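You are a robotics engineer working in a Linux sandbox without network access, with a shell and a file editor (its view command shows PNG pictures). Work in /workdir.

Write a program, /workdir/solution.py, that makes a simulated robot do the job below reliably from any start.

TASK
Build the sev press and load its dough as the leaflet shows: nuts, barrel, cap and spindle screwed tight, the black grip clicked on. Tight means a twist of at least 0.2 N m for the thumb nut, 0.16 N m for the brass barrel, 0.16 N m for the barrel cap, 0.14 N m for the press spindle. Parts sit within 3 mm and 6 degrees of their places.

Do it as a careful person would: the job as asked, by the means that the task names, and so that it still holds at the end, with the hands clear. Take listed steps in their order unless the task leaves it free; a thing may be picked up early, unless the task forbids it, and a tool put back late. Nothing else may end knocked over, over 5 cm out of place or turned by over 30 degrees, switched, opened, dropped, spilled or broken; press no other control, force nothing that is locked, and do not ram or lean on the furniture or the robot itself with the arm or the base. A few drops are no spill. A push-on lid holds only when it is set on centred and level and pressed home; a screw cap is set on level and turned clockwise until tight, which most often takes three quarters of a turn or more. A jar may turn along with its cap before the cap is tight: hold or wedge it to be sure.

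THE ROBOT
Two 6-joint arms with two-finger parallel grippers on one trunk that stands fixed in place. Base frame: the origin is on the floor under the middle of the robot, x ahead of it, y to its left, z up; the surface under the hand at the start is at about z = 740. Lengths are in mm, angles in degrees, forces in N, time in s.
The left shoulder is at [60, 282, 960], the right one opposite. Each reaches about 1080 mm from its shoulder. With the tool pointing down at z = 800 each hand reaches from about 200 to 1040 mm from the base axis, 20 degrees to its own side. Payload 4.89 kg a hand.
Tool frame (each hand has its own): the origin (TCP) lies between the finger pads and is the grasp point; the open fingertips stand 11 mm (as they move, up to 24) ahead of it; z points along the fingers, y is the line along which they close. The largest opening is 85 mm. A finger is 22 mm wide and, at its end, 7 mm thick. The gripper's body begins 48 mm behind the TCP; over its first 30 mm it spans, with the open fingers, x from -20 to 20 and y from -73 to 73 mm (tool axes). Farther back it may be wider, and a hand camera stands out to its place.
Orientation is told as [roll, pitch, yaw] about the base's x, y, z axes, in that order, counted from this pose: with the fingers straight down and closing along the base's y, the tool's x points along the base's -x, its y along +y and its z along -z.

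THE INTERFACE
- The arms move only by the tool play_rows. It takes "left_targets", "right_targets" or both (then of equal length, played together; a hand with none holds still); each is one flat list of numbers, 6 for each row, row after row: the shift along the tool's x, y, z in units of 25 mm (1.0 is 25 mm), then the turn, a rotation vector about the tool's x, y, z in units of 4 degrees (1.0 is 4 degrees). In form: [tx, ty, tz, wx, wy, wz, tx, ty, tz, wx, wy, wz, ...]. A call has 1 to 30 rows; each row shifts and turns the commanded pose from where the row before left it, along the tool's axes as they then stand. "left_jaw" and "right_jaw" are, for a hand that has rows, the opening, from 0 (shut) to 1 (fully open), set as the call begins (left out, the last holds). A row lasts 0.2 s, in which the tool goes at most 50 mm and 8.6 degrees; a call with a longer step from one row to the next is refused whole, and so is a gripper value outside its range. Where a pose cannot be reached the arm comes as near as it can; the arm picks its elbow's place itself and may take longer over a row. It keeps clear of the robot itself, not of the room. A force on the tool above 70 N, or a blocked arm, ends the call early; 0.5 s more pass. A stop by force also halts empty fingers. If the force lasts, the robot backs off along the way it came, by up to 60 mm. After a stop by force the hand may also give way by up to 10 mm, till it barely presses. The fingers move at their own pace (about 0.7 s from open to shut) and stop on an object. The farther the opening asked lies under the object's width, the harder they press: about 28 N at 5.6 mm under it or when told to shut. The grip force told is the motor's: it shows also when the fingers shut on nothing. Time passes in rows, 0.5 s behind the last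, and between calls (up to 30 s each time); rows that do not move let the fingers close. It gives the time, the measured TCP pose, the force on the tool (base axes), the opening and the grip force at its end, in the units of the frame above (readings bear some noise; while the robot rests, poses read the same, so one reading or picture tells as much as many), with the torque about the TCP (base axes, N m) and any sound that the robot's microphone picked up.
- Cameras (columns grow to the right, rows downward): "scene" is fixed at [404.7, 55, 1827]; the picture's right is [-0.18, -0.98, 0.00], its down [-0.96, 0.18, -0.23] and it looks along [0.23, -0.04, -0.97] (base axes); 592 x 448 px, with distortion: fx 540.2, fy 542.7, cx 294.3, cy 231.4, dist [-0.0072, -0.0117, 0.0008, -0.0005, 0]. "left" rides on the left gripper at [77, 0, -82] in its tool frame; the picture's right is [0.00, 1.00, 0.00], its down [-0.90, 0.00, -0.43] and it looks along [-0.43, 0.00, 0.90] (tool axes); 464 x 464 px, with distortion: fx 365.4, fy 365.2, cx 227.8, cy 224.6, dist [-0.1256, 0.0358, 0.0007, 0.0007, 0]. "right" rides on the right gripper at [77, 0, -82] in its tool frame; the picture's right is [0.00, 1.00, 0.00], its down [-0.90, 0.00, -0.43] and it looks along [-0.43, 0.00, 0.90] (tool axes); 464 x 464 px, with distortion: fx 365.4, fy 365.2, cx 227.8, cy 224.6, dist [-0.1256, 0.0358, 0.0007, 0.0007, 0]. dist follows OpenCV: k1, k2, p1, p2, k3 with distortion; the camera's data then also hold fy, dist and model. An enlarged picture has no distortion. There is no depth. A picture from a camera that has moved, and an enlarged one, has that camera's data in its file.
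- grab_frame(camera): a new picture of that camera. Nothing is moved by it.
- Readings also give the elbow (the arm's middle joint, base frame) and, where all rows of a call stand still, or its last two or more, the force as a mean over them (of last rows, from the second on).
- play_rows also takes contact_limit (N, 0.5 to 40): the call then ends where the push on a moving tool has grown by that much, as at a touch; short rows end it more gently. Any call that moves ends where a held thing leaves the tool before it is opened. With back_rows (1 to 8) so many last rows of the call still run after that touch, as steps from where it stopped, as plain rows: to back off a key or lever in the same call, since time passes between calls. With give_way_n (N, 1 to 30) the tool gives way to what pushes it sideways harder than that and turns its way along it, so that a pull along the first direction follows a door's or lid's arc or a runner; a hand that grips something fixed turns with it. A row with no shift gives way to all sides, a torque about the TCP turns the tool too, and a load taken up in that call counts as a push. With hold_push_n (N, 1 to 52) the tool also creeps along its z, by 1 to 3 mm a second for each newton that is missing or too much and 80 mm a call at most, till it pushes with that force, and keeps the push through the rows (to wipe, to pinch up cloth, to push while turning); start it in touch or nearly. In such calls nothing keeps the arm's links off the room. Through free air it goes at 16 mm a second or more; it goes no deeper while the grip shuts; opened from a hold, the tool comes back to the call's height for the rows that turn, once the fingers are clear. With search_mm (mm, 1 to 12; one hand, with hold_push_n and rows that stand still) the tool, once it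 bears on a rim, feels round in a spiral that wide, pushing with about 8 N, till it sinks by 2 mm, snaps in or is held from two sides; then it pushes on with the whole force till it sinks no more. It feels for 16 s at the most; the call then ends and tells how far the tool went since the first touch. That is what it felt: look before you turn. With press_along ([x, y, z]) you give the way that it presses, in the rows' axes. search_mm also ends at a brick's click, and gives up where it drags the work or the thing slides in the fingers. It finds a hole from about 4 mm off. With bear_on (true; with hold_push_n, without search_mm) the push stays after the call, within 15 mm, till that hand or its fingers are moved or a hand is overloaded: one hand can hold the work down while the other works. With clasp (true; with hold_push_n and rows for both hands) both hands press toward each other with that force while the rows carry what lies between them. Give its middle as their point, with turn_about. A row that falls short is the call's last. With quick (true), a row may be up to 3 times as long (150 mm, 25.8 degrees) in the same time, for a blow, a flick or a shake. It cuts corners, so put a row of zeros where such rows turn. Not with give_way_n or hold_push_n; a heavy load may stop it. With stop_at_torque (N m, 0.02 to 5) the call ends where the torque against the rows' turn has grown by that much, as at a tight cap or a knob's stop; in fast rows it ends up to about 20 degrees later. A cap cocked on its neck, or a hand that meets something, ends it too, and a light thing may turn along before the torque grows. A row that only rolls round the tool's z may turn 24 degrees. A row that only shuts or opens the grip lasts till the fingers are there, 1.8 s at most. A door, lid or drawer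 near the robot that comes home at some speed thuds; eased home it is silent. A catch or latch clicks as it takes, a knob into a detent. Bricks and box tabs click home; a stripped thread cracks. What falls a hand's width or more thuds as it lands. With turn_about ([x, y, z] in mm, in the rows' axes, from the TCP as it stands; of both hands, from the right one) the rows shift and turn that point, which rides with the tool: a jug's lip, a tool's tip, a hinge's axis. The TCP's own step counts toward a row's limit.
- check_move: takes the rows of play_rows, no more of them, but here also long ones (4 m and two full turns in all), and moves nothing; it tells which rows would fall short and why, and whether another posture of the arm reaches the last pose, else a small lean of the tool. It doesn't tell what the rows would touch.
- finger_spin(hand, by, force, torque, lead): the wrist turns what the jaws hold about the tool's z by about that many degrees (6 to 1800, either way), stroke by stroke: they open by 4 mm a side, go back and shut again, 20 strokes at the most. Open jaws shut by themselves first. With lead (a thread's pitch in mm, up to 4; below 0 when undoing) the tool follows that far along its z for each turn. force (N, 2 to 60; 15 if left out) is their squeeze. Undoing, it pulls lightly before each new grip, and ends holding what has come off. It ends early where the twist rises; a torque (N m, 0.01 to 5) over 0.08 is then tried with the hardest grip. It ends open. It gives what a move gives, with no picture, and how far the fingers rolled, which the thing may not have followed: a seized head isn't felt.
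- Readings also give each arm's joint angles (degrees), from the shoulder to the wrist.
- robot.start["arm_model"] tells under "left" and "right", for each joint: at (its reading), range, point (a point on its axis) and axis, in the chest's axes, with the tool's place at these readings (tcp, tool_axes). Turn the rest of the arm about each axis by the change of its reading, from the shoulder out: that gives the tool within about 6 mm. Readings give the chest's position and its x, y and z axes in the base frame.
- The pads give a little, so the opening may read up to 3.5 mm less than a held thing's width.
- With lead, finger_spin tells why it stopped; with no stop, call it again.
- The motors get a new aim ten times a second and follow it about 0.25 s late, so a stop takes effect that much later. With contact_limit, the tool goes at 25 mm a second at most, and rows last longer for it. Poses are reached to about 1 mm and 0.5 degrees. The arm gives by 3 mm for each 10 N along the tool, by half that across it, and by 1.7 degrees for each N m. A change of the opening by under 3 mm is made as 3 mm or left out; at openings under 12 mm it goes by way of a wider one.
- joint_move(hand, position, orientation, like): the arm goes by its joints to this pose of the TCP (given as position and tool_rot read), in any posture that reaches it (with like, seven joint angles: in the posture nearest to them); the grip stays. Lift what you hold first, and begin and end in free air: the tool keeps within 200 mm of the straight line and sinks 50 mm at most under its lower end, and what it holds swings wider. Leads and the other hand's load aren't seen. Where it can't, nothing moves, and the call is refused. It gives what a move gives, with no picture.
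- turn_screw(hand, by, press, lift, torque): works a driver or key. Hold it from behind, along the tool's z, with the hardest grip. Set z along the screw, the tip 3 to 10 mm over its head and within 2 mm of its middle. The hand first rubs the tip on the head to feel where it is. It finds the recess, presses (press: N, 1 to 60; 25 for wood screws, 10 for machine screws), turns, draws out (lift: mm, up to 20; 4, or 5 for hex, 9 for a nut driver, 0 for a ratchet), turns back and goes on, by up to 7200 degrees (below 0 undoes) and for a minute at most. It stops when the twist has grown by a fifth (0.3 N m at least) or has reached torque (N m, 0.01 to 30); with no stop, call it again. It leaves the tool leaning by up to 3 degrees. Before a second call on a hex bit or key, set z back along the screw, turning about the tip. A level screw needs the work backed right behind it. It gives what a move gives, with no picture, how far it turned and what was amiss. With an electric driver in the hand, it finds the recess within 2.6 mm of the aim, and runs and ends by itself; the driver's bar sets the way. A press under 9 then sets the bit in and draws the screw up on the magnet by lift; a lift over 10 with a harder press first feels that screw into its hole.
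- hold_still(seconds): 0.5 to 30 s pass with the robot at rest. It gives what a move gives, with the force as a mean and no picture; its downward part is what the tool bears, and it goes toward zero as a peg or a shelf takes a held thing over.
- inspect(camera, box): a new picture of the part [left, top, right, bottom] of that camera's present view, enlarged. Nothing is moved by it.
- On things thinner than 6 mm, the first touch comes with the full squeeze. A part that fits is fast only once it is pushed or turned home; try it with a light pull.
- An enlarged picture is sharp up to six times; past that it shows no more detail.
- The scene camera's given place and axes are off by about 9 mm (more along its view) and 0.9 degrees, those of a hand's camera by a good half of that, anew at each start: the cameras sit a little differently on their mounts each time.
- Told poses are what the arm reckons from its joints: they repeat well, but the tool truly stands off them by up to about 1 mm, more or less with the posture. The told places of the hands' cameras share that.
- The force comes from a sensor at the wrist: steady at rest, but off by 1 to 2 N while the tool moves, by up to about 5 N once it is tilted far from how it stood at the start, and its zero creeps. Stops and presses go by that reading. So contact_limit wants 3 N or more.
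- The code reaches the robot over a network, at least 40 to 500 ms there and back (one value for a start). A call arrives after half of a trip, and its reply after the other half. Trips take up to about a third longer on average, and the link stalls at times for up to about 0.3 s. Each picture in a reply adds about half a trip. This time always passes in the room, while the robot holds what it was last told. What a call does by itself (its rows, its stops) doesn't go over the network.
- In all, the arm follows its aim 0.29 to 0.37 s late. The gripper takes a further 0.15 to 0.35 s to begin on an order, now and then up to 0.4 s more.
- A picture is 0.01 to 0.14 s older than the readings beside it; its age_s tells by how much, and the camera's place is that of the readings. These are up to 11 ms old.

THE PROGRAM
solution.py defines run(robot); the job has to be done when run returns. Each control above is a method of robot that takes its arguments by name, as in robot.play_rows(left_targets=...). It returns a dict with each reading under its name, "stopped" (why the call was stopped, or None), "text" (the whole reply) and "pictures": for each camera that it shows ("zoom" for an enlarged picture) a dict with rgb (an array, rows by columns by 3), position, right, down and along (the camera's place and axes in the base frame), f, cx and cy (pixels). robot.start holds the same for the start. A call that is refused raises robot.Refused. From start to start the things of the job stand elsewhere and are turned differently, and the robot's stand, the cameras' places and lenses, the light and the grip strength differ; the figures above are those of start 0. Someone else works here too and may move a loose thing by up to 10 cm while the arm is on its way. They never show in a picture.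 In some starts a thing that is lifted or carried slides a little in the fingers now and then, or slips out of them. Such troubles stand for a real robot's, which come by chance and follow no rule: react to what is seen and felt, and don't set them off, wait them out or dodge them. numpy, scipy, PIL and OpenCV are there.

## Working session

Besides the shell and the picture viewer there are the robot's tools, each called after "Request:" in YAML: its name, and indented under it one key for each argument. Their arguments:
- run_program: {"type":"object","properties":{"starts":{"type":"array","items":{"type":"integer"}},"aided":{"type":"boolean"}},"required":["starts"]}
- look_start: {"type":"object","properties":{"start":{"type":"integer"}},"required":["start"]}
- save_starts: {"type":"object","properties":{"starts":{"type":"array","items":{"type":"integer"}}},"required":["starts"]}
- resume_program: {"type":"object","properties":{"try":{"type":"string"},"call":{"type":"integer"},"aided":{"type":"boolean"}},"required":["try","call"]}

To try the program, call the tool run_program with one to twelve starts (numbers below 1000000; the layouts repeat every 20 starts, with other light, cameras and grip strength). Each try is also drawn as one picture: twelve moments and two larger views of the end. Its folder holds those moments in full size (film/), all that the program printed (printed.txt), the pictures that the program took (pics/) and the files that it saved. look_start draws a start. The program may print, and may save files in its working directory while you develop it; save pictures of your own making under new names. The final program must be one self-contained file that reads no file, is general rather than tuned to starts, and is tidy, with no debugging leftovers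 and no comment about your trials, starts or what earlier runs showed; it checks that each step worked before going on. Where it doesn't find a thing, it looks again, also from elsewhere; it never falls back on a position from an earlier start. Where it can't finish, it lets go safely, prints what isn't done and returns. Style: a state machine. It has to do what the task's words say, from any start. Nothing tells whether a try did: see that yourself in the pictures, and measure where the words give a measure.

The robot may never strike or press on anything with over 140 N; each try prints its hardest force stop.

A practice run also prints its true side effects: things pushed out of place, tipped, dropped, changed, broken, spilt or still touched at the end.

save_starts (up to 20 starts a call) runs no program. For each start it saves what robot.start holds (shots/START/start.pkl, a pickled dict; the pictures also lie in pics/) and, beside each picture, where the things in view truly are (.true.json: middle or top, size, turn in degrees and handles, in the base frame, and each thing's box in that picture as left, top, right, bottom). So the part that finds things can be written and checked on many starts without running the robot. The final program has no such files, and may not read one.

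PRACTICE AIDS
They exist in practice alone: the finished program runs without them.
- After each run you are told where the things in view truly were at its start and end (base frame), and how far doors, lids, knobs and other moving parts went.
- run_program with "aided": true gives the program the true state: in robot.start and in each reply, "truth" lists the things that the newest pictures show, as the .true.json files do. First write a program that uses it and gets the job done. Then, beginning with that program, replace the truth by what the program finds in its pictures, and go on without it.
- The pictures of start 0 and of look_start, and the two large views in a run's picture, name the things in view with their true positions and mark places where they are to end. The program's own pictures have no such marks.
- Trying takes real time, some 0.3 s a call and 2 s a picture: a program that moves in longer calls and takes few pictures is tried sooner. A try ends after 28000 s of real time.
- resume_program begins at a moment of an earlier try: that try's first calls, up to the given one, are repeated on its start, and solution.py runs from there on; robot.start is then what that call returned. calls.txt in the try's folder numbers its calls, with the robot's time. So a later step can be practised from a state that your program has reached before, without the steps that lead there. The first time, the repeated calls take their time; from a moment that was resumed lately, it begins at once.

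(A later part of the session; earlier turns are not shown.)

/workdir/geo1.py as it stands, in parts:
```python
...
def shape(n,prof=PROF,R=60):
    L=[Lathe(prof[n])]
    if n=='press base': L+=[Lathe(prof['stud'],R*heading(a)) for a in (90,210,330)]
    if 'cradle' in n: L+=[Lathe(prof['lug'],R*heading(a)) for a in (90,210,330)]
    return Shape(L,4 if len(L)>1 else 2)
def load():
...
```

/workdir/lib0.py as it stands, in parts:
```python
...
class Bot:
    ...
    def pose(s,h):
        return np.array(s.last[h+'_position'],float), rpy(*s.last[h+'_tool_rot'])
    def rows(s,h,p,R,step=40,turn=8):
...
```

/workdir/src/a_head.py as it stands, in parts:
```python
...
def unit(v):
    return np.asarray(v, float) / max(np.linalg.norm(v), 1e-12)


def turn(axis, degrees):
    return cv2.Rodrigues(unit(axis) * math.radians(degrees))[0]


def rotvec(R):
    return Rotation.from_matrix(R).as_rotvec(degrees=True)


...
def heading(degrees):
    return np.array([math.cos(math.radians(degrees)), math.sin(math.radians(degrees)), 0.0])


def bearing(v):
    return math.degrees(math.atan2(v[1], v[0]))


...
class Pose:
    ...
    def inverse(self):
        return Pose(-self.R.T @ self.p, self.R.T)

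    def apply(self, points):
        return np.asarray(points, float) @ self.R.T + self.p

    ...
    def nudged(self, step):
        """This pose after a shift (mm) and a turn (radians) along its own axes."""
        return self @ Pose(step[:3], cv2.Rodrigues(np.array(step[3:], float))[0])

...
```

View /workdir/v/a.png

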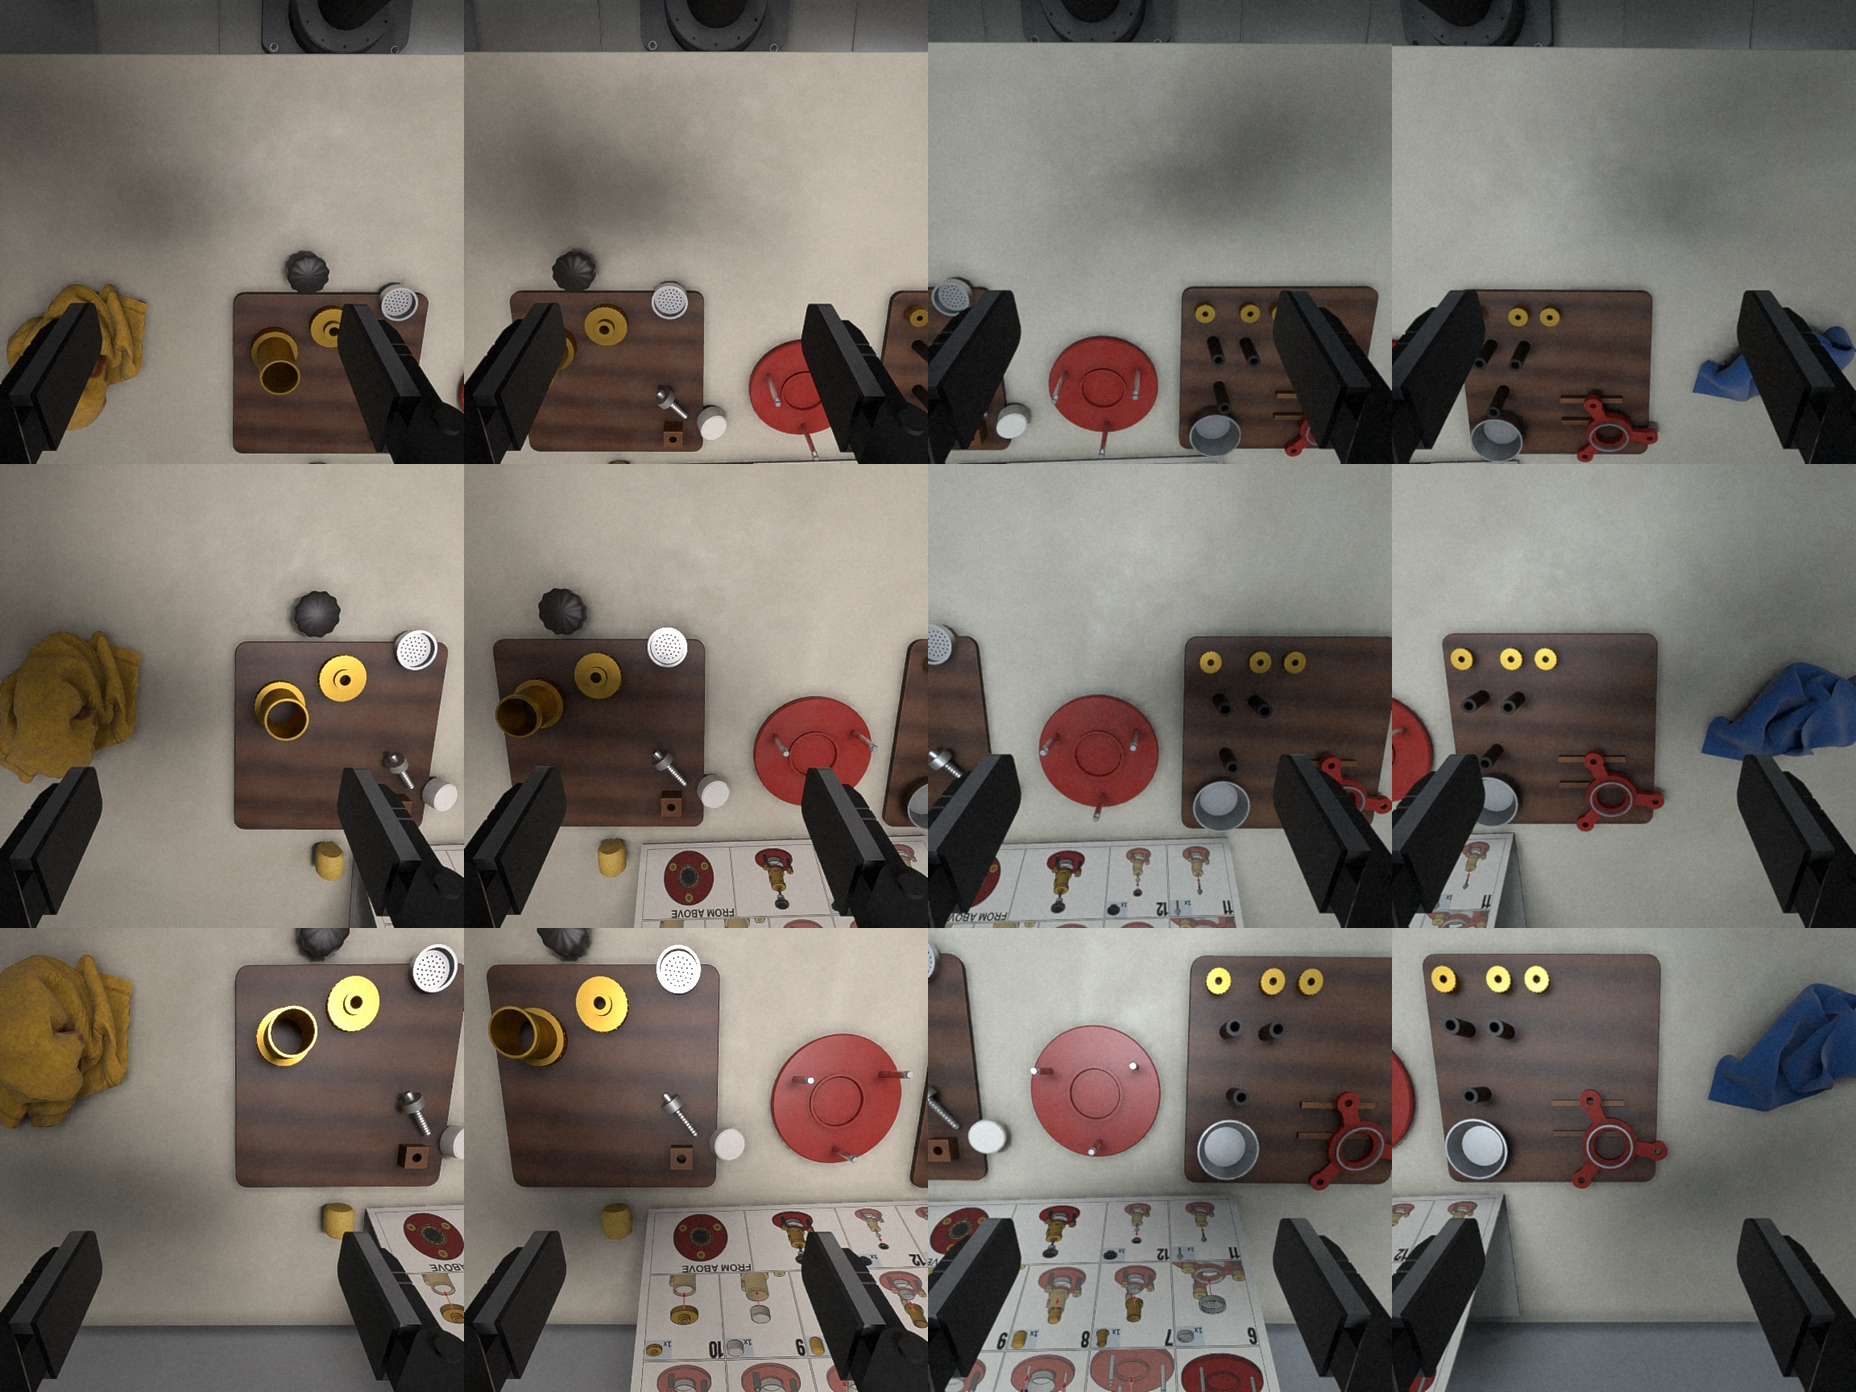

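```bash
cd /workdir && cat > src/b_shapes.py <<'E'

# ---------------------------------------------------------------- solids and parts

SOFT = False  # marks a corner of a profile that shows no edge


class Lathe:
    """A solid of revolution about a line parallel to z. The profile lists (radius, height)."""
    CELL = 0.25

    def __init__(self, profile, at=(0, 0, 0), lobes=0, lobe_depth=0.0):
        self.profile = np.array([corner[:2] for corner in profile], float)
        self.creases = [corner for corner in profile if corner[0] > 0 and len(corner) == 2]
        self.at = np.array(at, float)
        self.lobes, self.lobe_depth = lobes, lobe_depth
        self.radius = self.profile[:, 0].max()
        self.low, self.high = self.profile[:, 1].min(), self.profile[:, 1].max()
        cells = (self.profile - [0, self.low - 2]) / self.CELL
        solid = np.zeros((int(cells[:, 1].max()) + 9, int(cells[:, 0].max()) + 9), np.uint8)
        cv2.fillPoly(solid, [np.round((cells - 0.5) * 16).astype(np.int32)], 1, shift=4)
        depth = cv2.distanceTransform(solid, cv2.DIST_L2, 5)
        self.field = (cv2.distanceTransform(1 - solid, cv2.DIST_L2, 5) - depth) * self.CELL

    def distance(self, points):
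        d = points - self.at
        r, z = np.hypot(d[..., 0], d[..., 1]), d[..., 2] - self.low + 2
        near_r = np.minimum(r, self.radius + 1.5)
        near_z = np.clip(z, 0.5, self.high - self.low + 3.5)
        near = self.field[(near_z / self.CELL).astype(int), (near_r / self.CELL).astype(int)]
        beyond = np.hypot(r - near_r, z - near_z)
        return np.where(beyond > 0, np.maximum(np.hypot(near, beyond), beyond + 1.5), near)

    def hides(self, points, eye):
        ray = eye - points
        ray /= np.linalg.norm(ray, axis=1)[:, None]
        half = (self.high - self.low) / 2
        reach = math.hypot(self.radius, half)
        towards = self.at + [0, 0, self.low + half] - points
        nearest = (towards * ray).sum(1)
        crossing = (towards ** 2).sum(1) - nearest ** 2 < reach ** 2
        steps = np.maximum(nearest[crossing] - reach, 0)[:, None] + np.arange(0, 2 * reach, 1.2)
        d = points[crossing, None] + ray[crossing, None] * steps[..., None] - self.at
        r = np.minimum(np.hypot(d[..., 0], d[..., 1]), self.radius + 1.5) / self.CELL
        z = np.clip(d[..., 2] - self.low + 2, 0.5, 2 * half + 3.5) / self.CELL
        hidden = np.zeros(len(points), bool)
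        hidden[crossing] = (self.field[z.astype(int), r.astype(int)] < -0.3 - self.lobe_depth).any(1)
        return hidden

    def circle(self, r, z, step):
        count = max(10, int(2 * math.pi * r / step))
        a = np.arange(count) * 2 * math.pi / count
        out, along = np.c_[np.cos(a), np.sin(a), 0 * a], np.c_[-np.sin(a), np.cos(a), 0 * a]
        depth = self.lobe_depth if r == self.radius else 0.0
        radius = r - depth * np.cos(self.lobes * a)
        tangent = along + out * (depth * self.lobes * np.sin(self.lobes * a) / r)[:, None]
        return self.at + out * radius[:, None] + z * EZ, tangent

    def outline(self, eye, step):
        """Points and tangents of the creases and of the silhouette seen from the eye."""
        curves = [self.circle(r, z, step) for r, z in self.creases]
        e = eye - self.at
        across, side = max(math.hypot(e[0], e[1]), 1e-6), bearing(e)
        for (r0, z0), (r1, z1) in zip(self.profile, self.profile[1:]):
            if z1 - z0 < 2.5 or r0 <= 0:
                continue
            cosine = (r0 + (r1 - r0) / (z1 - z0) * (e[2] - z0)) / across
            if abs(cosine) < 1:
                for sign in (-1, 1):
                    out = heading(side + sign * math.degrees(math.acos(cosine)))
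                    curves.append(segment(self.at + out * r0 + z0 * EZ, self.at + out * r1 + z1 * EZ, step))
        return curves

    def surface(self, step):
        rings = []
        for a, b in zip(self.profile, self.profile[1:]):
            for t in np.arange(0, 1, step / max(np.linalg.norm(b - a), 1e-6)):
                rings.append(self.circle(*np.maximum(a + t * (b - a), [0.1, -1e3]), step)[0])
        return np.vstack(rings)


class Block:
    """A box between two corners, turned about z. Only edges along the listed axes show."""

    def __init__(self, low, high, yaw=0.0, edges=(0, 1, 2)):
        self.low, self.high = np.minimum(low, high).astype(float), np.maximum(low, high).astype(float)
        self.R, self.edges = turn(EZ, yaw), edges

    def distance(self, points):
        local = points @ self.R
        gap = np.maximum(self.low - local, local - self.high)
        return np.linalg.norm(np.maximum(gap, 0), axis=-1) + np.minimum(gap.max(-1), 0)

    def hides(self, points, eye):
        start, ray = points @ self.R, (eye - points) @ self.R + 1e-9
        a, b = (self.low + 0.2 - start) / ray, (self.high - 0.2 - start) / ray
        return np.maximum(np.minimum(a, b).max(1), 0) < np.minimum(np.maximum(a, b).min(1), 1)

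    def lines(self, axes, step):
        curves = []
        for axis in axes:
            for corner in np.ndindex(2, 2, 2):
                if corner[axis] == 0:
                    start = np.where(corner, self.high, self.low)
                    end = np.where(np.arange(3) == axis, self.high, start)
                    curves.append(segment(self.R @ start, self.R @ end, step))
        return curves

    def outline(self, eye, step):
        return self.lines(self.edges, step)

    def surface(self, step):
        ticks = [np.linspace(a, b, int((b - a) / step) + 2) for a, b in zip(self.low, self.high)]
        grid = np.stack(np.meshgrid(*ticks), -1).reshape(-1, 3)
        return grid[((grid == self.low) | (grid == self.high)).any(1)] @ self.R.T


def segment(start, end, step):
    count = max(2, int(np.linalg.norm(end - start) / step))
    t = (np.arange(count) + 0.5) / count
    return start + np.outer(t, end - start), np.tile(unit(end - start), (count, 1))


class Shape:
    """A thing's solids. Its origin is the middle of its foot, and z is its axis."""

    def __init__(self, name, colour, solids, step=2.0, period=0):
        self.name, self.colour, self.solids, self.step = name, colour, solids, step
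        self.period = period  # degrees after which it looks the same again; 0 for round things
        self.cloud = np.vstack([solid.surface(2.5 * step) for solid in solids])
        self.height = self.cloud[:, 2].max()
        self.middle = np.array([0, 0, self.height / 2])
        self.reach = np.linalg.norm(self.cloud - self.middle, axis=1).max()

    def distance(self, points):
        return np.min([solid.distance(points) for solid in self.solids], axis=0)

    def hides(self, points, eye):
        return np.any([solid.hides(points, eye) for solid in self.solids], axis=0)

    def outline(self, eye, coarseness=1.0):
        curves = [curve for solid in self.solids for curve in solid.outline(eye, self.step * coarseness)]
        points, tangents = (np.vstack(part) for part in zip(*curves))
        shown = ~self.hides(points, eye)
        return points[shown], tangents[shown]


STUD_ANGLES = (90, 210, 330)
STUDS = [60 * heading(angle) for angle in STUD_ANGLES]

BASE = Shape("press base", "red", [
    Lathe([(0, 0), (80, 0, SOFT), (80, 9.2), (79, 10, SOFT), (31.6, 10, SOFT), (31.6, 14), (28.8, 14),
           (28.8, 10), (0, 10)]),
    *[Lathe([(0, 10), (4, 10, SOFT), (4, 66.5, SOFT), (3, 68), (0, 68)], at) for at in STUDS]], 4.0, 120)
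DISH = Shape("catch dish", "pale", [
    Lathe([(0, 0), (27, 0), (37, 24), (35, 24), (25.5, 4), (0, 4)])], 3.0)
SLEEVE = Shape("leg sleeve", "black", [Lathe([(5.5, 0), (9, 0), (9, 42), (5.5, 42)])], 1.5)
CRADLE = Shape("cradle", "red", [
    Lathe([(20, 0), (34, 0), (34, 8), (28, 8, SOFT), (28, 14), (25.8, 14), (24.9, 8), (20, 8)]),
    *[Lathe([(5.9, 0, SOFT), (12.5, 0), (12.5, 8), (4.6, 8)], at) for at in STUDS],
    *[Block((33, -8, 0), (50, 8, 8), angle, edges=(0,)) for angle in STUD_ANGLES]], 3.0, 120)
NUT = Shape("thumb nut", "gold", [
    Lathe([(5, 0), (8, 0), (8, 4), (12.9, 4), (12.9, 15), (4.3, 15)])], 1.5)
DIE = Shape("steel die", "pale", [Lathe([(0, 0), (24.4, 0), (24.4, 12), (21.2, 12), (21.2, 3), (0, 3)])])
BARREL = Shape("brass barrel", "gold", [
    Lathe([(28.5, 0), (32, 0), (32, 14.4), (24.7, 14.4), (24.7, 65.5), (22.4, 65.5), (21.2, 62, SOFT),
           (21.2, 11.5), (28.5, 11.5, SOFT)])], 3.0)
DOUGH = Shape("dough roll", "gold", [
    Lathe([(0, 0), (16.1, 0), (19.4, 4, SOFT), (19.4, 34, SOFT), (16.1, 38), (0, 38)])])
PISTON = Shape("white piston", "pale", [
    Lathe([(0, 0), (18.5, 0, SOFT), (20.5, 2), (20.5, 20), (18.5, 22), (0, 22)])])
CAP = Shape("barrel cap", "gold", [
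    Lathe([(25.3, 0), (29, 0), (29, 12), (12.5, 12), (12.5, 20), (7, 20), (5.3, 14, SOFT), (5.3, 7, SOFT),
           (25.3, 7, SOFT)])], 2.5)
SPINDLE = Shape("press spindle", "pale", [
    Lathe([(0, 0), (3.4, 0), (4.8, 4, SOFT), (4.8, 46.3, SOFT), (12.8, 46.3), (12.8, 59.3), (5, 59.3, SOFT),
           (5, 66, SOFT), (3.8, 68), (0, 68)])], 1.5)
GRIP = Shape("black hand grip", "black", [
    Lathe([(5.5, 0), (15, 0), (15, 13, SOFT), (27, 14), (27, 23.5), (0, 26), (0, 12), (5.5, 12, SOFT)],
          lobes=12, lobe_depth=1.0)], 1.5, 30)
HOLDER = Shape("spindle holder", "wood", [Block((-15, -15, 0), (15, 15, 22)),
                                          Lathe([(0, 21), (6, 21, SOFT), (6, 22), (0, 22)])], 2.0, 90)


class Item:
    """A thing at a pose."""

    def __init__(self, shape, pose, score=1.0):
        self.shape, self.pose, self.score = shape, pose, score

    @property
    def middle(self):
        return self.pose.apply(self.shape.middle)

    def distance(self, points):
        return self.shape.distance(self.pose.local(points))

    def hides(self, points, eye):
        return self.shape.hides(self.pose.local(points), self.pose.local(eye))


def fingertip_lead(opening):
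    """How far the fingertips stand ahead of the TCP."""
    return math.sqrt(57.15 ** 2 - (min(opening, 86) / 2 - 5) ** 2) - 32.7


def finger_blocks(opening):
    tip, half = fingertip_lead(opening), opening / 2
    return [Block((-wide, side * inner, tip - far), (wide, side * outer, tip - near))
            for side in (-1, 1) for wide, inner, outer, near, far in (
                (11, half, half + 7.5, 0, 14), (11, half, half + 14, 14, 38),
                (18, half + 2, half + 30, 38, 66))]

E
cat > src/c_vision.py <<'E'

# ---------------------------------------------------------------- pictures

class View:
    """An undistorted picture of a hand camera, with the hand's pose and opening."""

    def __init__(self, picture, arm):
        axes = Rotation.from_matrix(np.c_[picture["right"], picture["down"], picture["along"]])
        self.told = Pose(picture["position"], axes.as_matrix())
        self.camera = self.told.nudged(arm.mount)
        self.hand, self.tool, self.fingers = arm.name, arm.pose, finger_blocks(arm.opening)
        self.f, self.centre = picture["f"], np.array([picture["cx"], picture["cy"]]) - 0.5
        self.rgb = np.asarray(picture["rgb"])
        self.size = np.array(self.rgb.shape[1::-1])
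        self.image = cv2.GaussianBlur(np.sqrt(self.rgb.astype(np.float32) / 255), (0, 0), 0.8)
        grain = np.median(np.linalg.norm(self.image[:, 2:] - self.image[:, :-2], axis=2)) / 2
        self.faint = 0.004 + 2 * grain
        self.edge_maps = {}

    def project(self, points):
        seen = self.camera.local(points)
        return self.f * seen[..., :2] / np.maximum(seen[..., 2:], 1) + self.centre

    def scale(self, point):
        """Pixels to the millimetre at that point."""
        return self.f / max(self.camera.local(point)[2], 1)

    def shows(self, points, margin=4):
        pixels = self.project(points)
        shown = (pixels > margin).all(1) & (pixels < self.size - 1 - margin).all(1)
        local, eye = self.tool.local(points), self.tool.local(self.camera.p)
        for finger in self.fingers:
            shown &= ~finger.hides(local, eye)
        return shown

    def outline(self, shape, pose, occluders=(), coarseness=1.0):
        """The visible outline: its points on the thing, their pixels and their normals."""
        points, tangents = shape.outline(pose.local(self.camera.p), coarseness)
        world = pose.apply(points)
        shown = self.shows(world)
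        for item in occluders:
            shown &= ~item.hides(world, self.camera.p)
        pixels = self.project(world[shown])
        along = self.project(pose.apply(points + 0.1 * tangents)[shown]) - pixels
        normals = along[:, ::-1] * [1, -1] / np.maximum(np.linalg.norm(along, axis=1), 1e-9)[:, None]
        return points[shown], pixels, normals

    def nearest_edges(self, pixels, normals, spread):
        """Along each normal, the offset and the strength (0 to 1) of the likeliest edge."""
        reach = int(min(40, 2.5 * spread + 3))
        steps = np.arange(-reach, reach + 1.0)
        profile = 0
        for aside in (-2, 0, 2):
            line = (pixels + aside * normals[:, ::-1] * [1, -1])[:, None] + normals[:, None] * steps[:, None]
            profile = profile + cv2.remap(self.image, line.astype(np.float32), None, cv2.INTER_LINEAR,
                                          borderMode=cv2.BORDER_REPLICATE)
        slope = np.linalg.norm(profile[:, 2:] - profile[:, :-2], axis=2) / 6
        before, here, after, steps = slope[:, :-2], slope[:, 1:-1], slope[:, 2:], steps[2:-2]
        strength = ((here >= before) & (here > after)) * here ** 2 / (here ** 2 + self.faint ** 2)
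        merit = strength * (here + 1e-9) ** 0.25 * np.exp(-0.5 * (steps / spread) ** 2)
        best = np.arange(len(pixels)), merit.argmax(1)
        bend = np.minimum(before[best] - 2 * here[best] + after[best], -1e-9)
        fraction = np.clip(0.5 * (before[best] - after[best]) / bend, -0.5, 0.5)
        return steps[best[1]] + fraction, strength[best]

    def edge_map(self, shrink, border):
        """For eight directions of the normal, how much each pixel looks like such an edge."""
        if shrink not in self.edge_maps:
            small = cv2.resize(self.image, None, fx=1 / shrink, fy=1 / shrink, interpolation=cv2.INTER_AREA)
            gx, gy = cv2.Sobel(small, -1, 1, 0) / 8, cv2.Sobel(small, -1, 0, 1) / 8
            energy = (gx * gx + gy * gy).sum(2)
            floor = (0.006 + 2.5 * math.sqrt(np.median(energy))) ** 2
            cosine, sine = (gx * gx - gy * gy).sum(2) / (energy + floor), 2 * (gx * gy).sum(2) / (energy + floor)
            maps = [np.maximum(cosine * math.cos(a) + sine * math.sin(a), -0.3) for a in np.arange(8) * math.pi / 4]
            self.edge_maps[shrink] = np.array([cv2.GaussianBlur(m, (0, 0), 0.7) for m in maps])
        if (shrink, border) not in self.edge_maps:
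            self.edge_maps[shrink, border] = np.pad(self.edge_maps[shrink], ((0, 0), (border, border + 1),
                                                                             (border, border + 1)))
        return self.edge_maps[shrink, border]

    def shift_scores(self, shape, pose, reach, cell, occluders=()):
        """How well the outline meets edges when shifted in the picture by up to reach (mm)."""
        scale = self.scale(pose.p)
        shrink = max(1, round(scale * cell))
        border = 4 * math.ceil(reach * scale / shrink / 4)
        _, pixels, normals = self.outline(shape, pose, occluders, 1.7)
        direction = np.round(np.arctan2(normals[:, 1], normals[:, 0]) * 8 / math.pi).astype(int) % 8
        column, row = np.round((pixels + 0.5) / shrink - 0.5).astype(int).T
        windows = sliding_window_view(self.edge_map(shrink, border), (2 * border + 1,) * 2, axis=(1, 2))
        return windows[direction, row, column].sum(0), len(pixels), shrink


def search(shape, views, guesses, shifts, cell=1.0, occluders=()):
    """For each guessed pose, the best of the given shifts. Returns (score, pose), best first."""
    results = []
    reach = np.linalg.norm(shifts, axis=1).max()
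    for guess in guesses:
        middle = guess.apply(shape.middle)
        total, count = 0, 10
        for view in views:
            scores, points, shrink = view.shift_scores(shape, guess, reach, cell, occluders)
            moved = (view.project(middle + shifts) - view.project(middle)) / shrink + len(scores) // 2
            column, row = np.clip(np.round(moved).astype(int), 0, len(scores) - 1).T
            total, count = total + scores[row, column], count + points
        best = int(np.argmax(total))
        results.append((total[best] / count, guess.moved(shifts[best])))
    return sorted(results, key=lambda result: -result[0])


def shift_grid(across, up, step):
    ticks = np.arange(-int(across / step), int(across / step) + 1) * step
    heights = np.arange(-int(up / step / 1.5), int(up / step / 1.5) + 1) * step * 1.5
    grid = np.stack(np.meshgrid(ticks, ticks, heights), -1).reshape(-1, 3)
    return grid[np.hypot(grid[:, 0], grid[:, 1]) <= across]


FREE = (20, 20, 20, 30, 30, 30)
LEVEL = (20, 20, 20, 0.05, 0.05, 30)


def fit(shape, views, pose, spreads=(1.5, 1.0, 0.7, 0.5, 0.3, 0.3), prior=None, leeway=FREE, occluders=(),
        mount=None):
    """Draws the outline onto the edges in the views and returns the fitted item.

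    leeway says how far (mm, degrees, along its own axes) the thing may be from the prior pose. With mount,
    the camera's offset on its hand is fitted too and updated in place. Each view may shift a little by
    itself, as the arm stands slightly off its told pose.
    """
    prior = prior or pose
    size = 12 + 2 * len(views)
    slack = np.zeros((len(views), 2))
    stiffness = 1 / np.r_[leeway[:3], np.radians(leeway[3:]), [5] * 3, [0.009] * 3,
                          [0.3 if len(views) > 1 else 1e-3] * (size - 12)] ** 2
    score = 0.0
    for spread in spreads:
        normal, pull, matched, count = np.diag(stiffness), np.zeros(size), 0.0, 10
        for k, view in enumerate(views):
            if mount is not None:
                view.camera = view.told.nudged(mount)
            points, pixels, normals = view.outline(shape, pose, occluders)
            if len(points) == 0:
                continue
            scale = view.scale(pose.p)
            offset, strength = view.nearest_edges(pixels - slack[k] * scale, normals, max(1.0, spread * scale))
            weight = strength / (1 + (offset / max(1.0, 0.8 * spread * scale)) ** 2) ** 2
            seen = view.camera.local(pose.apply(points))
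            rate = np.c_[normals, -(normals * seen[:, :2]).sum(1) / seen[:, 2]] * (view.f / seen[:, 2:])
            own = rate @ view.camera.R.T @ pose.R
            jacobian = np.zeros((len(points), size))
            jacobian[:, :6] = np.c_[own, np.cross(points, own)]
            if mount is not None:
                jacobian[:, 6:12] = -np.c_[rate, np.cross(seen, rate)]
            jacobian[:, 12 + 2 * k:14 + 2 * k] = -rate[:, :2]
            noise = max(1.0, 0.3 * scale) ** 2
            normal += jacobian.T @ (jacobian * weight[:, None]) / noise
            pull += jacobian.T @ (weight * offset) / noise
            matched += (strength * np.exp(-0.5 * (offset / max(0.8, 0.35 * scale)) ** 2)).sum()
            count += len(points)
        away = prior.inverse() @ pose
        pull -= stiffness * np.r_[away.p, np.radians(rotvec(away.R)), np.zeros(6) if mount is None else mount,
                                  slack.ravel()]
        step = np.linalg.solve(normal, pull)
        pose, score = pose.nudged(step[:6]), matched / count
        slack += step[12:].reshape(-1, 2)
        if mount is not None:
            mount += step[6:12]
    return Item(shape, pose, score)


def best_fit(shape, views, guesses, shifts, cell=1.0, keep=4, occluders=(), **options):
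    """Searches round the guesses, fits the best few and returns the best of those."""
    starts = search(shape, views, guesses, shifts, cell, occluders)[:keep]
    return max((fit(shape, views, pose, occluders=occluders, **options) for _, pose in starts),
               key=lambda item: item.score)

E
cat > src/d_arm.py <<'E'

# ---------------------------------------------------------------- arms

UPPER_ARM, FOREARM, WRIST_ASIDE, WRIST_AHEAD, TOOL_LENGTH = 425.0, 392.2, 133.5, 100.0, 242.0
CAMERA_AT, CAMERA_LOOKS = np.array([77.0, 0.0, -81.0]), unit([-0.43, 0.0, 0.903])
FULL_OPENING = 85.0
ROW_SHIFT, ROW_TURN, ROW_ROLL, MOST_ROWS = 48.0, 8.4, 23.0, 30


class Setback(Exception):
    """A step did not go as it should; the state machine decides what to do about it."""


class Posture:
    """The arm's swing about its column, and the wrist's nod, lean and spin (degrees)."""

    def __init__(self, angles, joints, margin):
        self.angles, self.joints, self.margin = np.array(angles), joints, margin

    @property
    def spin(self):
        return self.angles[3]


def wrist_rotation(angles):
    swung, nod, lean, spin = angles
    return turn(EZ, swung) @ turn(EY, nod) @ turn(EX, lean) @ turn(EZ, spin) @ TOOL_DOWN


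class Arm:
    def __init__(self, robot, name, readings):
        self.robot, self.name, self.readings = robot, name, readings
        self.side = 1 if name == "left" else -1
        model = robot.start["arm_model"][name]
        self.column = np.array(model["point"][0]) + robot.start["chest position"]
        self.lens = robot.start["pictures"][name]
        self.mount = np.zeros(6)
        self.load = None  # the item in the fingers, its pose given in the tool's frame

    # What the arm knows of itself

    def reading(self, key):
        return self.readings[f"{self.name}_{key}"]

    @property
    def pose(self):
        angles = Rotation.from_euler("xyz", self.reading("tool_rot"), degrees=True)
        return Pose(self.reading("position"), angles.as_matrix() @ TOOL_DOWN)

    @property
    def opening(self):
        return self.reading("gripper_width")

    def posture(self, pose):
        """The arm's posture at that pose; its margin is negative where the pose is out of reach."""
        wrist = pose.p - TOOL_LENGTH * pose.axis - self.column
        out = max(math.hypot(wrist[0], wrist[1]), WRIST_ASIDE + 1)
        swung = bearing(wrist) + self.side * math.degrees(math.asin(WRIST_ASIDE / out))
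        local = turn(EZ, -swung) @ pose.R @ TOOL_DOWN
        nod = math.atan2(local[0, 2], local[2, 2])
        lean = -math.degrees(math.asin(np.clip(local[1, 2], -1, 1)))
        spin = math.degrees(math.atan2(local[1, 0], local[1, 1]))
        joint = wrist - WRIST_AHEAD * (heading(swung) * math.cos(nod) - EZ * math.sin(nod))
        stretch = math.hypot(joint @ heading(swung), joint[2])
        margin = min(UPPER_ARM + FOREARM - 6 - stretch, stretch - 260, 171 - abs(spin), 72 - abs(lean),
                     60 - math.degrees(nod), math.degrees(nod) + 100)
        joint = self.column + joint
        return Posture((swung, math.degrees(nod), lean, spin),
                       np.array([joint, joint + self.side * WRIST_ASIDE * heading(swung - 90)]), margin)

    def line(self, start, goal, shift=ROW_SHIFT, rate=ROW_TURN):
        """Poses from start to goal: the TCP goes straight, the wrist's joints turn evenly."""
        a, b = self.posture(start).angles, self.posture(goal).angles
        count = max(1, math.ceil(np.linalg.norm(goal.p - start.p) / shift))
        while True:
            poses = [Pose(start.p + t * (goal.p - start.p), wrist_rotation(a + t * (b - a)))
                     for t in np.arange(1, count + 1) / count]
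            most = max(np.linalg.norm(rotvec(p.R.T @ q.R)) for p, q in zip([start] + poses, poses))
            if most <= rate:
                return poses
            count = max(count + 1, int(count * most / rate))

    # Moving

    def call(self, control, **arguments):
        reply = getattr(self.robot, control)(**arguments)
        self.readings.update(reply)
        return reply

    def play(self, rows, opening=None, **options):
        """Plays rows of (shift in mm, turn in degrees). Returns why it stopped, or None."""
        rows = np.array(rows, float) / ([25] * 3 + [4] * 3)
        if opening is not None:
            options[f"{self.name}_jaw"] = float(np.clip(opening / FULL_OPENING, 0, 1))
        for first in range(0, len(rows), MOST_ROWS):
            options[f"{self.name}_targets"] = rows[first:first + MOST_ROWS].ravel().tolist()
            stopped = self.call("play_rows", **options)["stopped"]
            if stopped:
                return stopped
        return None

    def rows_through(self, poses):
        steps = [a.inverse() @ b for a, b in zip([self.pose] + poses, poses)]
        return [np.r_[step.p, rotvec(step.R)] for step in steps]

    def follow(self, poses, opening=None, **options):
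        return self.play(self.rows_through(poses), opening, **options)

    def move(self, goal, opening=None, shift=ROW_SHIFT, **options):
        return self.follow(self.line(self.pose, goal, shift), opening, **options)

    def settle(self, goal, within=0.45):
        """Moves to a pose close by and takes out what the arm falls short of it."""
        for _ in range(3):
            miss = self.pose.inverse() @ goal
            if np.linalg.norm(miss.p) < within and np.linalg.norm(rotvec(miss.R)) < 0.4:
                break
            if self.move(goal):
                break

    def roll(self, degrees, rate=ROW_ROLL, **options):
        count = max(1, math.ceil(abs(degrees) / rate))
        return self.play([[0, 0, 0, 0, 0, degrees / count]] * count, **options)

    def set_jaws(self, opening):
        self.play([np.zeros(6)], opening)

    def feel(self):
        """The steady force on the tool, in the base's axes."""
        self.call("hold_still", seconds=0.5)
        return np.array(self.reading("mean force"))

    # Looking

    def look(self, point=None, radius=0.0):
        """A picture of the whole view, or enlarged round a ball at that point."""
        rows, columns = self.lens["rgb"].shape[:2]
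        box = [0, 0, columns, rows]
        if point is not None:
            camera = self.pose @ Pose(CAMERA_AT, np.c_[EY, np.cross(CAMERA_LOOKS, EY), CAMERA_LOOKS])
            seen = camera.nudged(self.mount).local(point)
            slant = seen[:2] / max(seen[2], 1)
            pixel = self.lens["f"] * slant * (1 + self.lens["dist"][0] * min(slant @ slant, 0.6))
            half = np.clip(1.1 * self.lens["f"] * radius / max(seen[2], 1), 42, min(rows, columns) / 2)
            middle = np.clip(pixel + [self.lens["cx"], self.lens["cy"]], half, [columns - half, rows - half])
            box = [int(round(v)) for v in (*(middle - half), *(middle + half))]
        return View(self.robot.inspect(camera=self.name, box=box)["pictures"]["zoom"], self)

E
cat > dev.py <<'E'
import os,pickle,glob,json,time
for f in sorted(glob.glob('/workdir/src/[a-h]_*.py')): exec(compile(open(f).read(),f,'exec'))
from PIL import Image
class FakeArm:
    def __init__(s,d,mount=None,opening=85): s.name=d['h'];s.pose=Pose(d['p'],d['R']);s.opening=opening;s.mount=np.zeros(6) if mount is None else mount
def overlay(v,items,z=1,occ=()):
    im=cv2.resize((np.sqrt(v.rgb/255.)*255).astype(np.uint8),None,fx=z,fy=z,interpolation=cv2.INTER_CUBIC)
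    for it in items:
        P,uv,n=v.outline(it.shape,it.pose,occ)
        if not len(P): continue
        off,st=v.nearest_edges(uv,n,1.5)
        for u,o,s in zip(uv,off,st):
            cv2.circle(im,tuple(np.round(((u+.5)*z-.5)*16).astype(int)),14,(0,255,0) if abs(o)<1.3 and s>.4 else (255,0,255),-1,cv2.LINE_AA,4)
    return im
def grid(ims,cols,out,scale=1):
    ims=list(ims);H=max(i.shape[0] for i in ims);W=max(i.shape[1] for i in ims)
    ims=[np.pad(i,((0,H-i.shape[0]),(0,W-i.shape[1]),(0,0))) for i in ims]
    while len(ims)%cols: ims.append(ims[0]*0)
    im=np.vstack([np.hstack(ims[i:i+cols]) for i in range(0,len(ims),cols)])
    if scale!=1: im=cv2.resize(im,None,fx=scale,fy=scale,interpolation=cv2.INTER_AREA)
    Image.fromarray(im).save(out)
NAMES={'press base':BASE,'catch dish':DISH,'leg sleeve':SLEEVE,'three-armed cradle':CRADLE,'steel die':DIE,'dough roll':DOUGH,'white piston':PISTON,'thumb nut':NUT,'brass barrel':BARREL,'barrel cap':CAP,'press spindle':SPINDLE,'black hand grip':GRIP}
def truth(s):
    T={}
    for c in ['scene','left','right']:
        for t in json.load(open(f'/workdir/shots/{s%20}/pics/000_{c}.true.json'))['things']: T[(t['name'],tuple(t['centre']))]=t
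    return list(T.values())
class FakeRobot:
    def __init__(s,n=0): s.start=pickle.load(open(f'/workdir/shots/{n}/start.pkl','rb'))
E
cat > t1.py <<'E'
exec(open('dev.py').read())
r=FakeRobot(6);arms={h:Arm(r,h,dict(r.start)) for h in('left','right')}
mounts,_,_=pickle.load(open('geo.pkl','rb'))
ims=[]
for s in (6,0):
  D=pickle.load(open(f'runs/005_start{s}/data.pkl','rb'))
  if s==6:
    for d in D[:4]+D[24:28]:
        po=arms[d['h']].posture(Pose(d['p'],d['R']));q=d['q']
        print(d['h'],po.angles.round(1),round(po.margin),q[0],round(q[1]+q[3]-q[4],1),q[5]-90,q[6],abs(wrist_rotation(po.angles)-d['R']).max().round(5))
  for i in range(0,len(D),4):
    n,c,yaw,tilt=D[i]['tag'];sh=NAMES[n]
    vs=[View(d['pic'],FakeArm(d,mounts[s,d['h']])) for d in D[i:i+4]]
    for v in vs: v.centre=v.centre+.5
    Rs=[turn(EZ,a) for a in (np.arange(0,sh.period,6) if sh.period else [0])]
    if tilt>45: Rs=[turn(EZ,a)@turn(EY,t) for a in range(0,360,10) for t in (79,90)]
    t=time.time()
    it=best_fit(sh,vs[:3:2]+vs[3:],[Pose(np.array(c)-R@sh.middle,R) for R in Rs],shift_grid(18,5,1))
    print(n,round(it.score,2),(it.middle-c).round(1),round(it.pose.tilt,1),tilt,round(time.time()-t,2))
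    if sh in(GRIP,SPINDLE,BASE) and s==6 and D[i]['h']=='right': ims+=[overlay(v,[it]) for v in vs]
grid(ims,4,'v/a.png')
E
python3 t1.py
```

```text
left [ -9.6  -0.1   0.4 -75.4] 60 9.5 0.0 0.4000000000000057 -75.5 0.0
left [-16.5 -28.3   7.8  14.4] 64 16.4 -28.3 7.799999999999997 14.3 0.0
left [-14.   -0.1  -0.1  99.3] 60 13.9 -0.1 -0.09999999999999432 99.2 0.0
left [-10.1  20.2  -3.8   9.2] 40 10.0 20.1 -3.799999999999997 9.1 0.0
right [ 3.250e+01 -1.000e-01  6.000e-01 -1.175e+02] -2 32.5 -0.1 -0.5999999999999943 117.5 0.0
right [ 40.2 -23.3 -18.8 -36.4] 53 40.1 -23.3 18.700000000000003 36.3 0.0
right [29.4  0.  -0.4 55.8] 33 29.4 0.1 0.4000000000000057 -55.8 0.0
right [29.7  6.2 -0.2 31.6] -5 29.6 6.3 0.20000000000000284 -31.7 0.0
press base 0.75 [0.2 0.2 0.1] 0.1 0 0.73
catch dish 0.9 [0.2 0.2 0. ] 0.2 0 0.06
leg sleeve 0.85 [0.8 0.4 0.1] 90.1 90 0.49
leg sleeve 0.86 [0.2 0.4 0.1] 0.0 0 0.05
three-armed cradle 0.78 [-14.7   0.4   0.3] 0.1 0 0.77
thumb nut 0.87 [0.3 0.4 0.3] 0.1 0 0.05
press base 0.74 [0.4 0.1 0.8] 0.1 0 0.73
steel die 0.87 [0.3 0.1 0.3] 0.2 0 0.06
dough roll 0.88 [ 0.4  0.2 -0. ] 0.2 0 0.04
white piston 0.89 [0.5 0.1 0.9] 0.1 0 0.05
brass barrel 0.85 [0.4 0.1 0.4] 0.1 0 0.09
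barrel cap 0.83 [0.2 0.2 1.1] 0.1 0 0.07
press spindle 0.62 [ 0.8  0.  -0.3] 79.4 79 0.65
black hand grip 0.81 [0.6 0.4 0.2] 0.2 0 0.25
press base 0.57 [-0.2  1.9 -0. ] 0.1 0 0.72
catch dish 0.9 [-0.3  1.4  0. ] 0.2 0 0.06
leg sleeve 0.87 [-0.2  1.4 -0.1] 0.1 0 0.05
three-armed cradle 0.4 [-7.4 14.4 -2.3] 2.1 10 0.75
thumb nut 0.9 [-0.1  1.3  0.2] 0.3 0 0.05
thumb nut 0.86 [-0.6  0.9  0.2] 90.4 90 0.53
press base 0.59 [-0.5  1.6  2. ] 0.2 0 0.71
steel die 0.87 [0.2 0.9 0.6] 0.1 0 0.06
dough roll 0.83 [0.2 1.  0.4] 0.1 0 0.04
white piston 0.88 [0.2 1.1 1.3] 0.1 0 0.05
brass barrel 0.91 [0.2 0.8 1. ] 0.0 0 0.09
barrel cap 0.84 [0.1 1.  1.2] 0.1 0 0.07
press spindle 0.51 [ 0.2  1.  -0.4] 79.0 79 0.64
black hand grip 0.75 [0.1 0.9 0.8] 0.2 0 0.26
```

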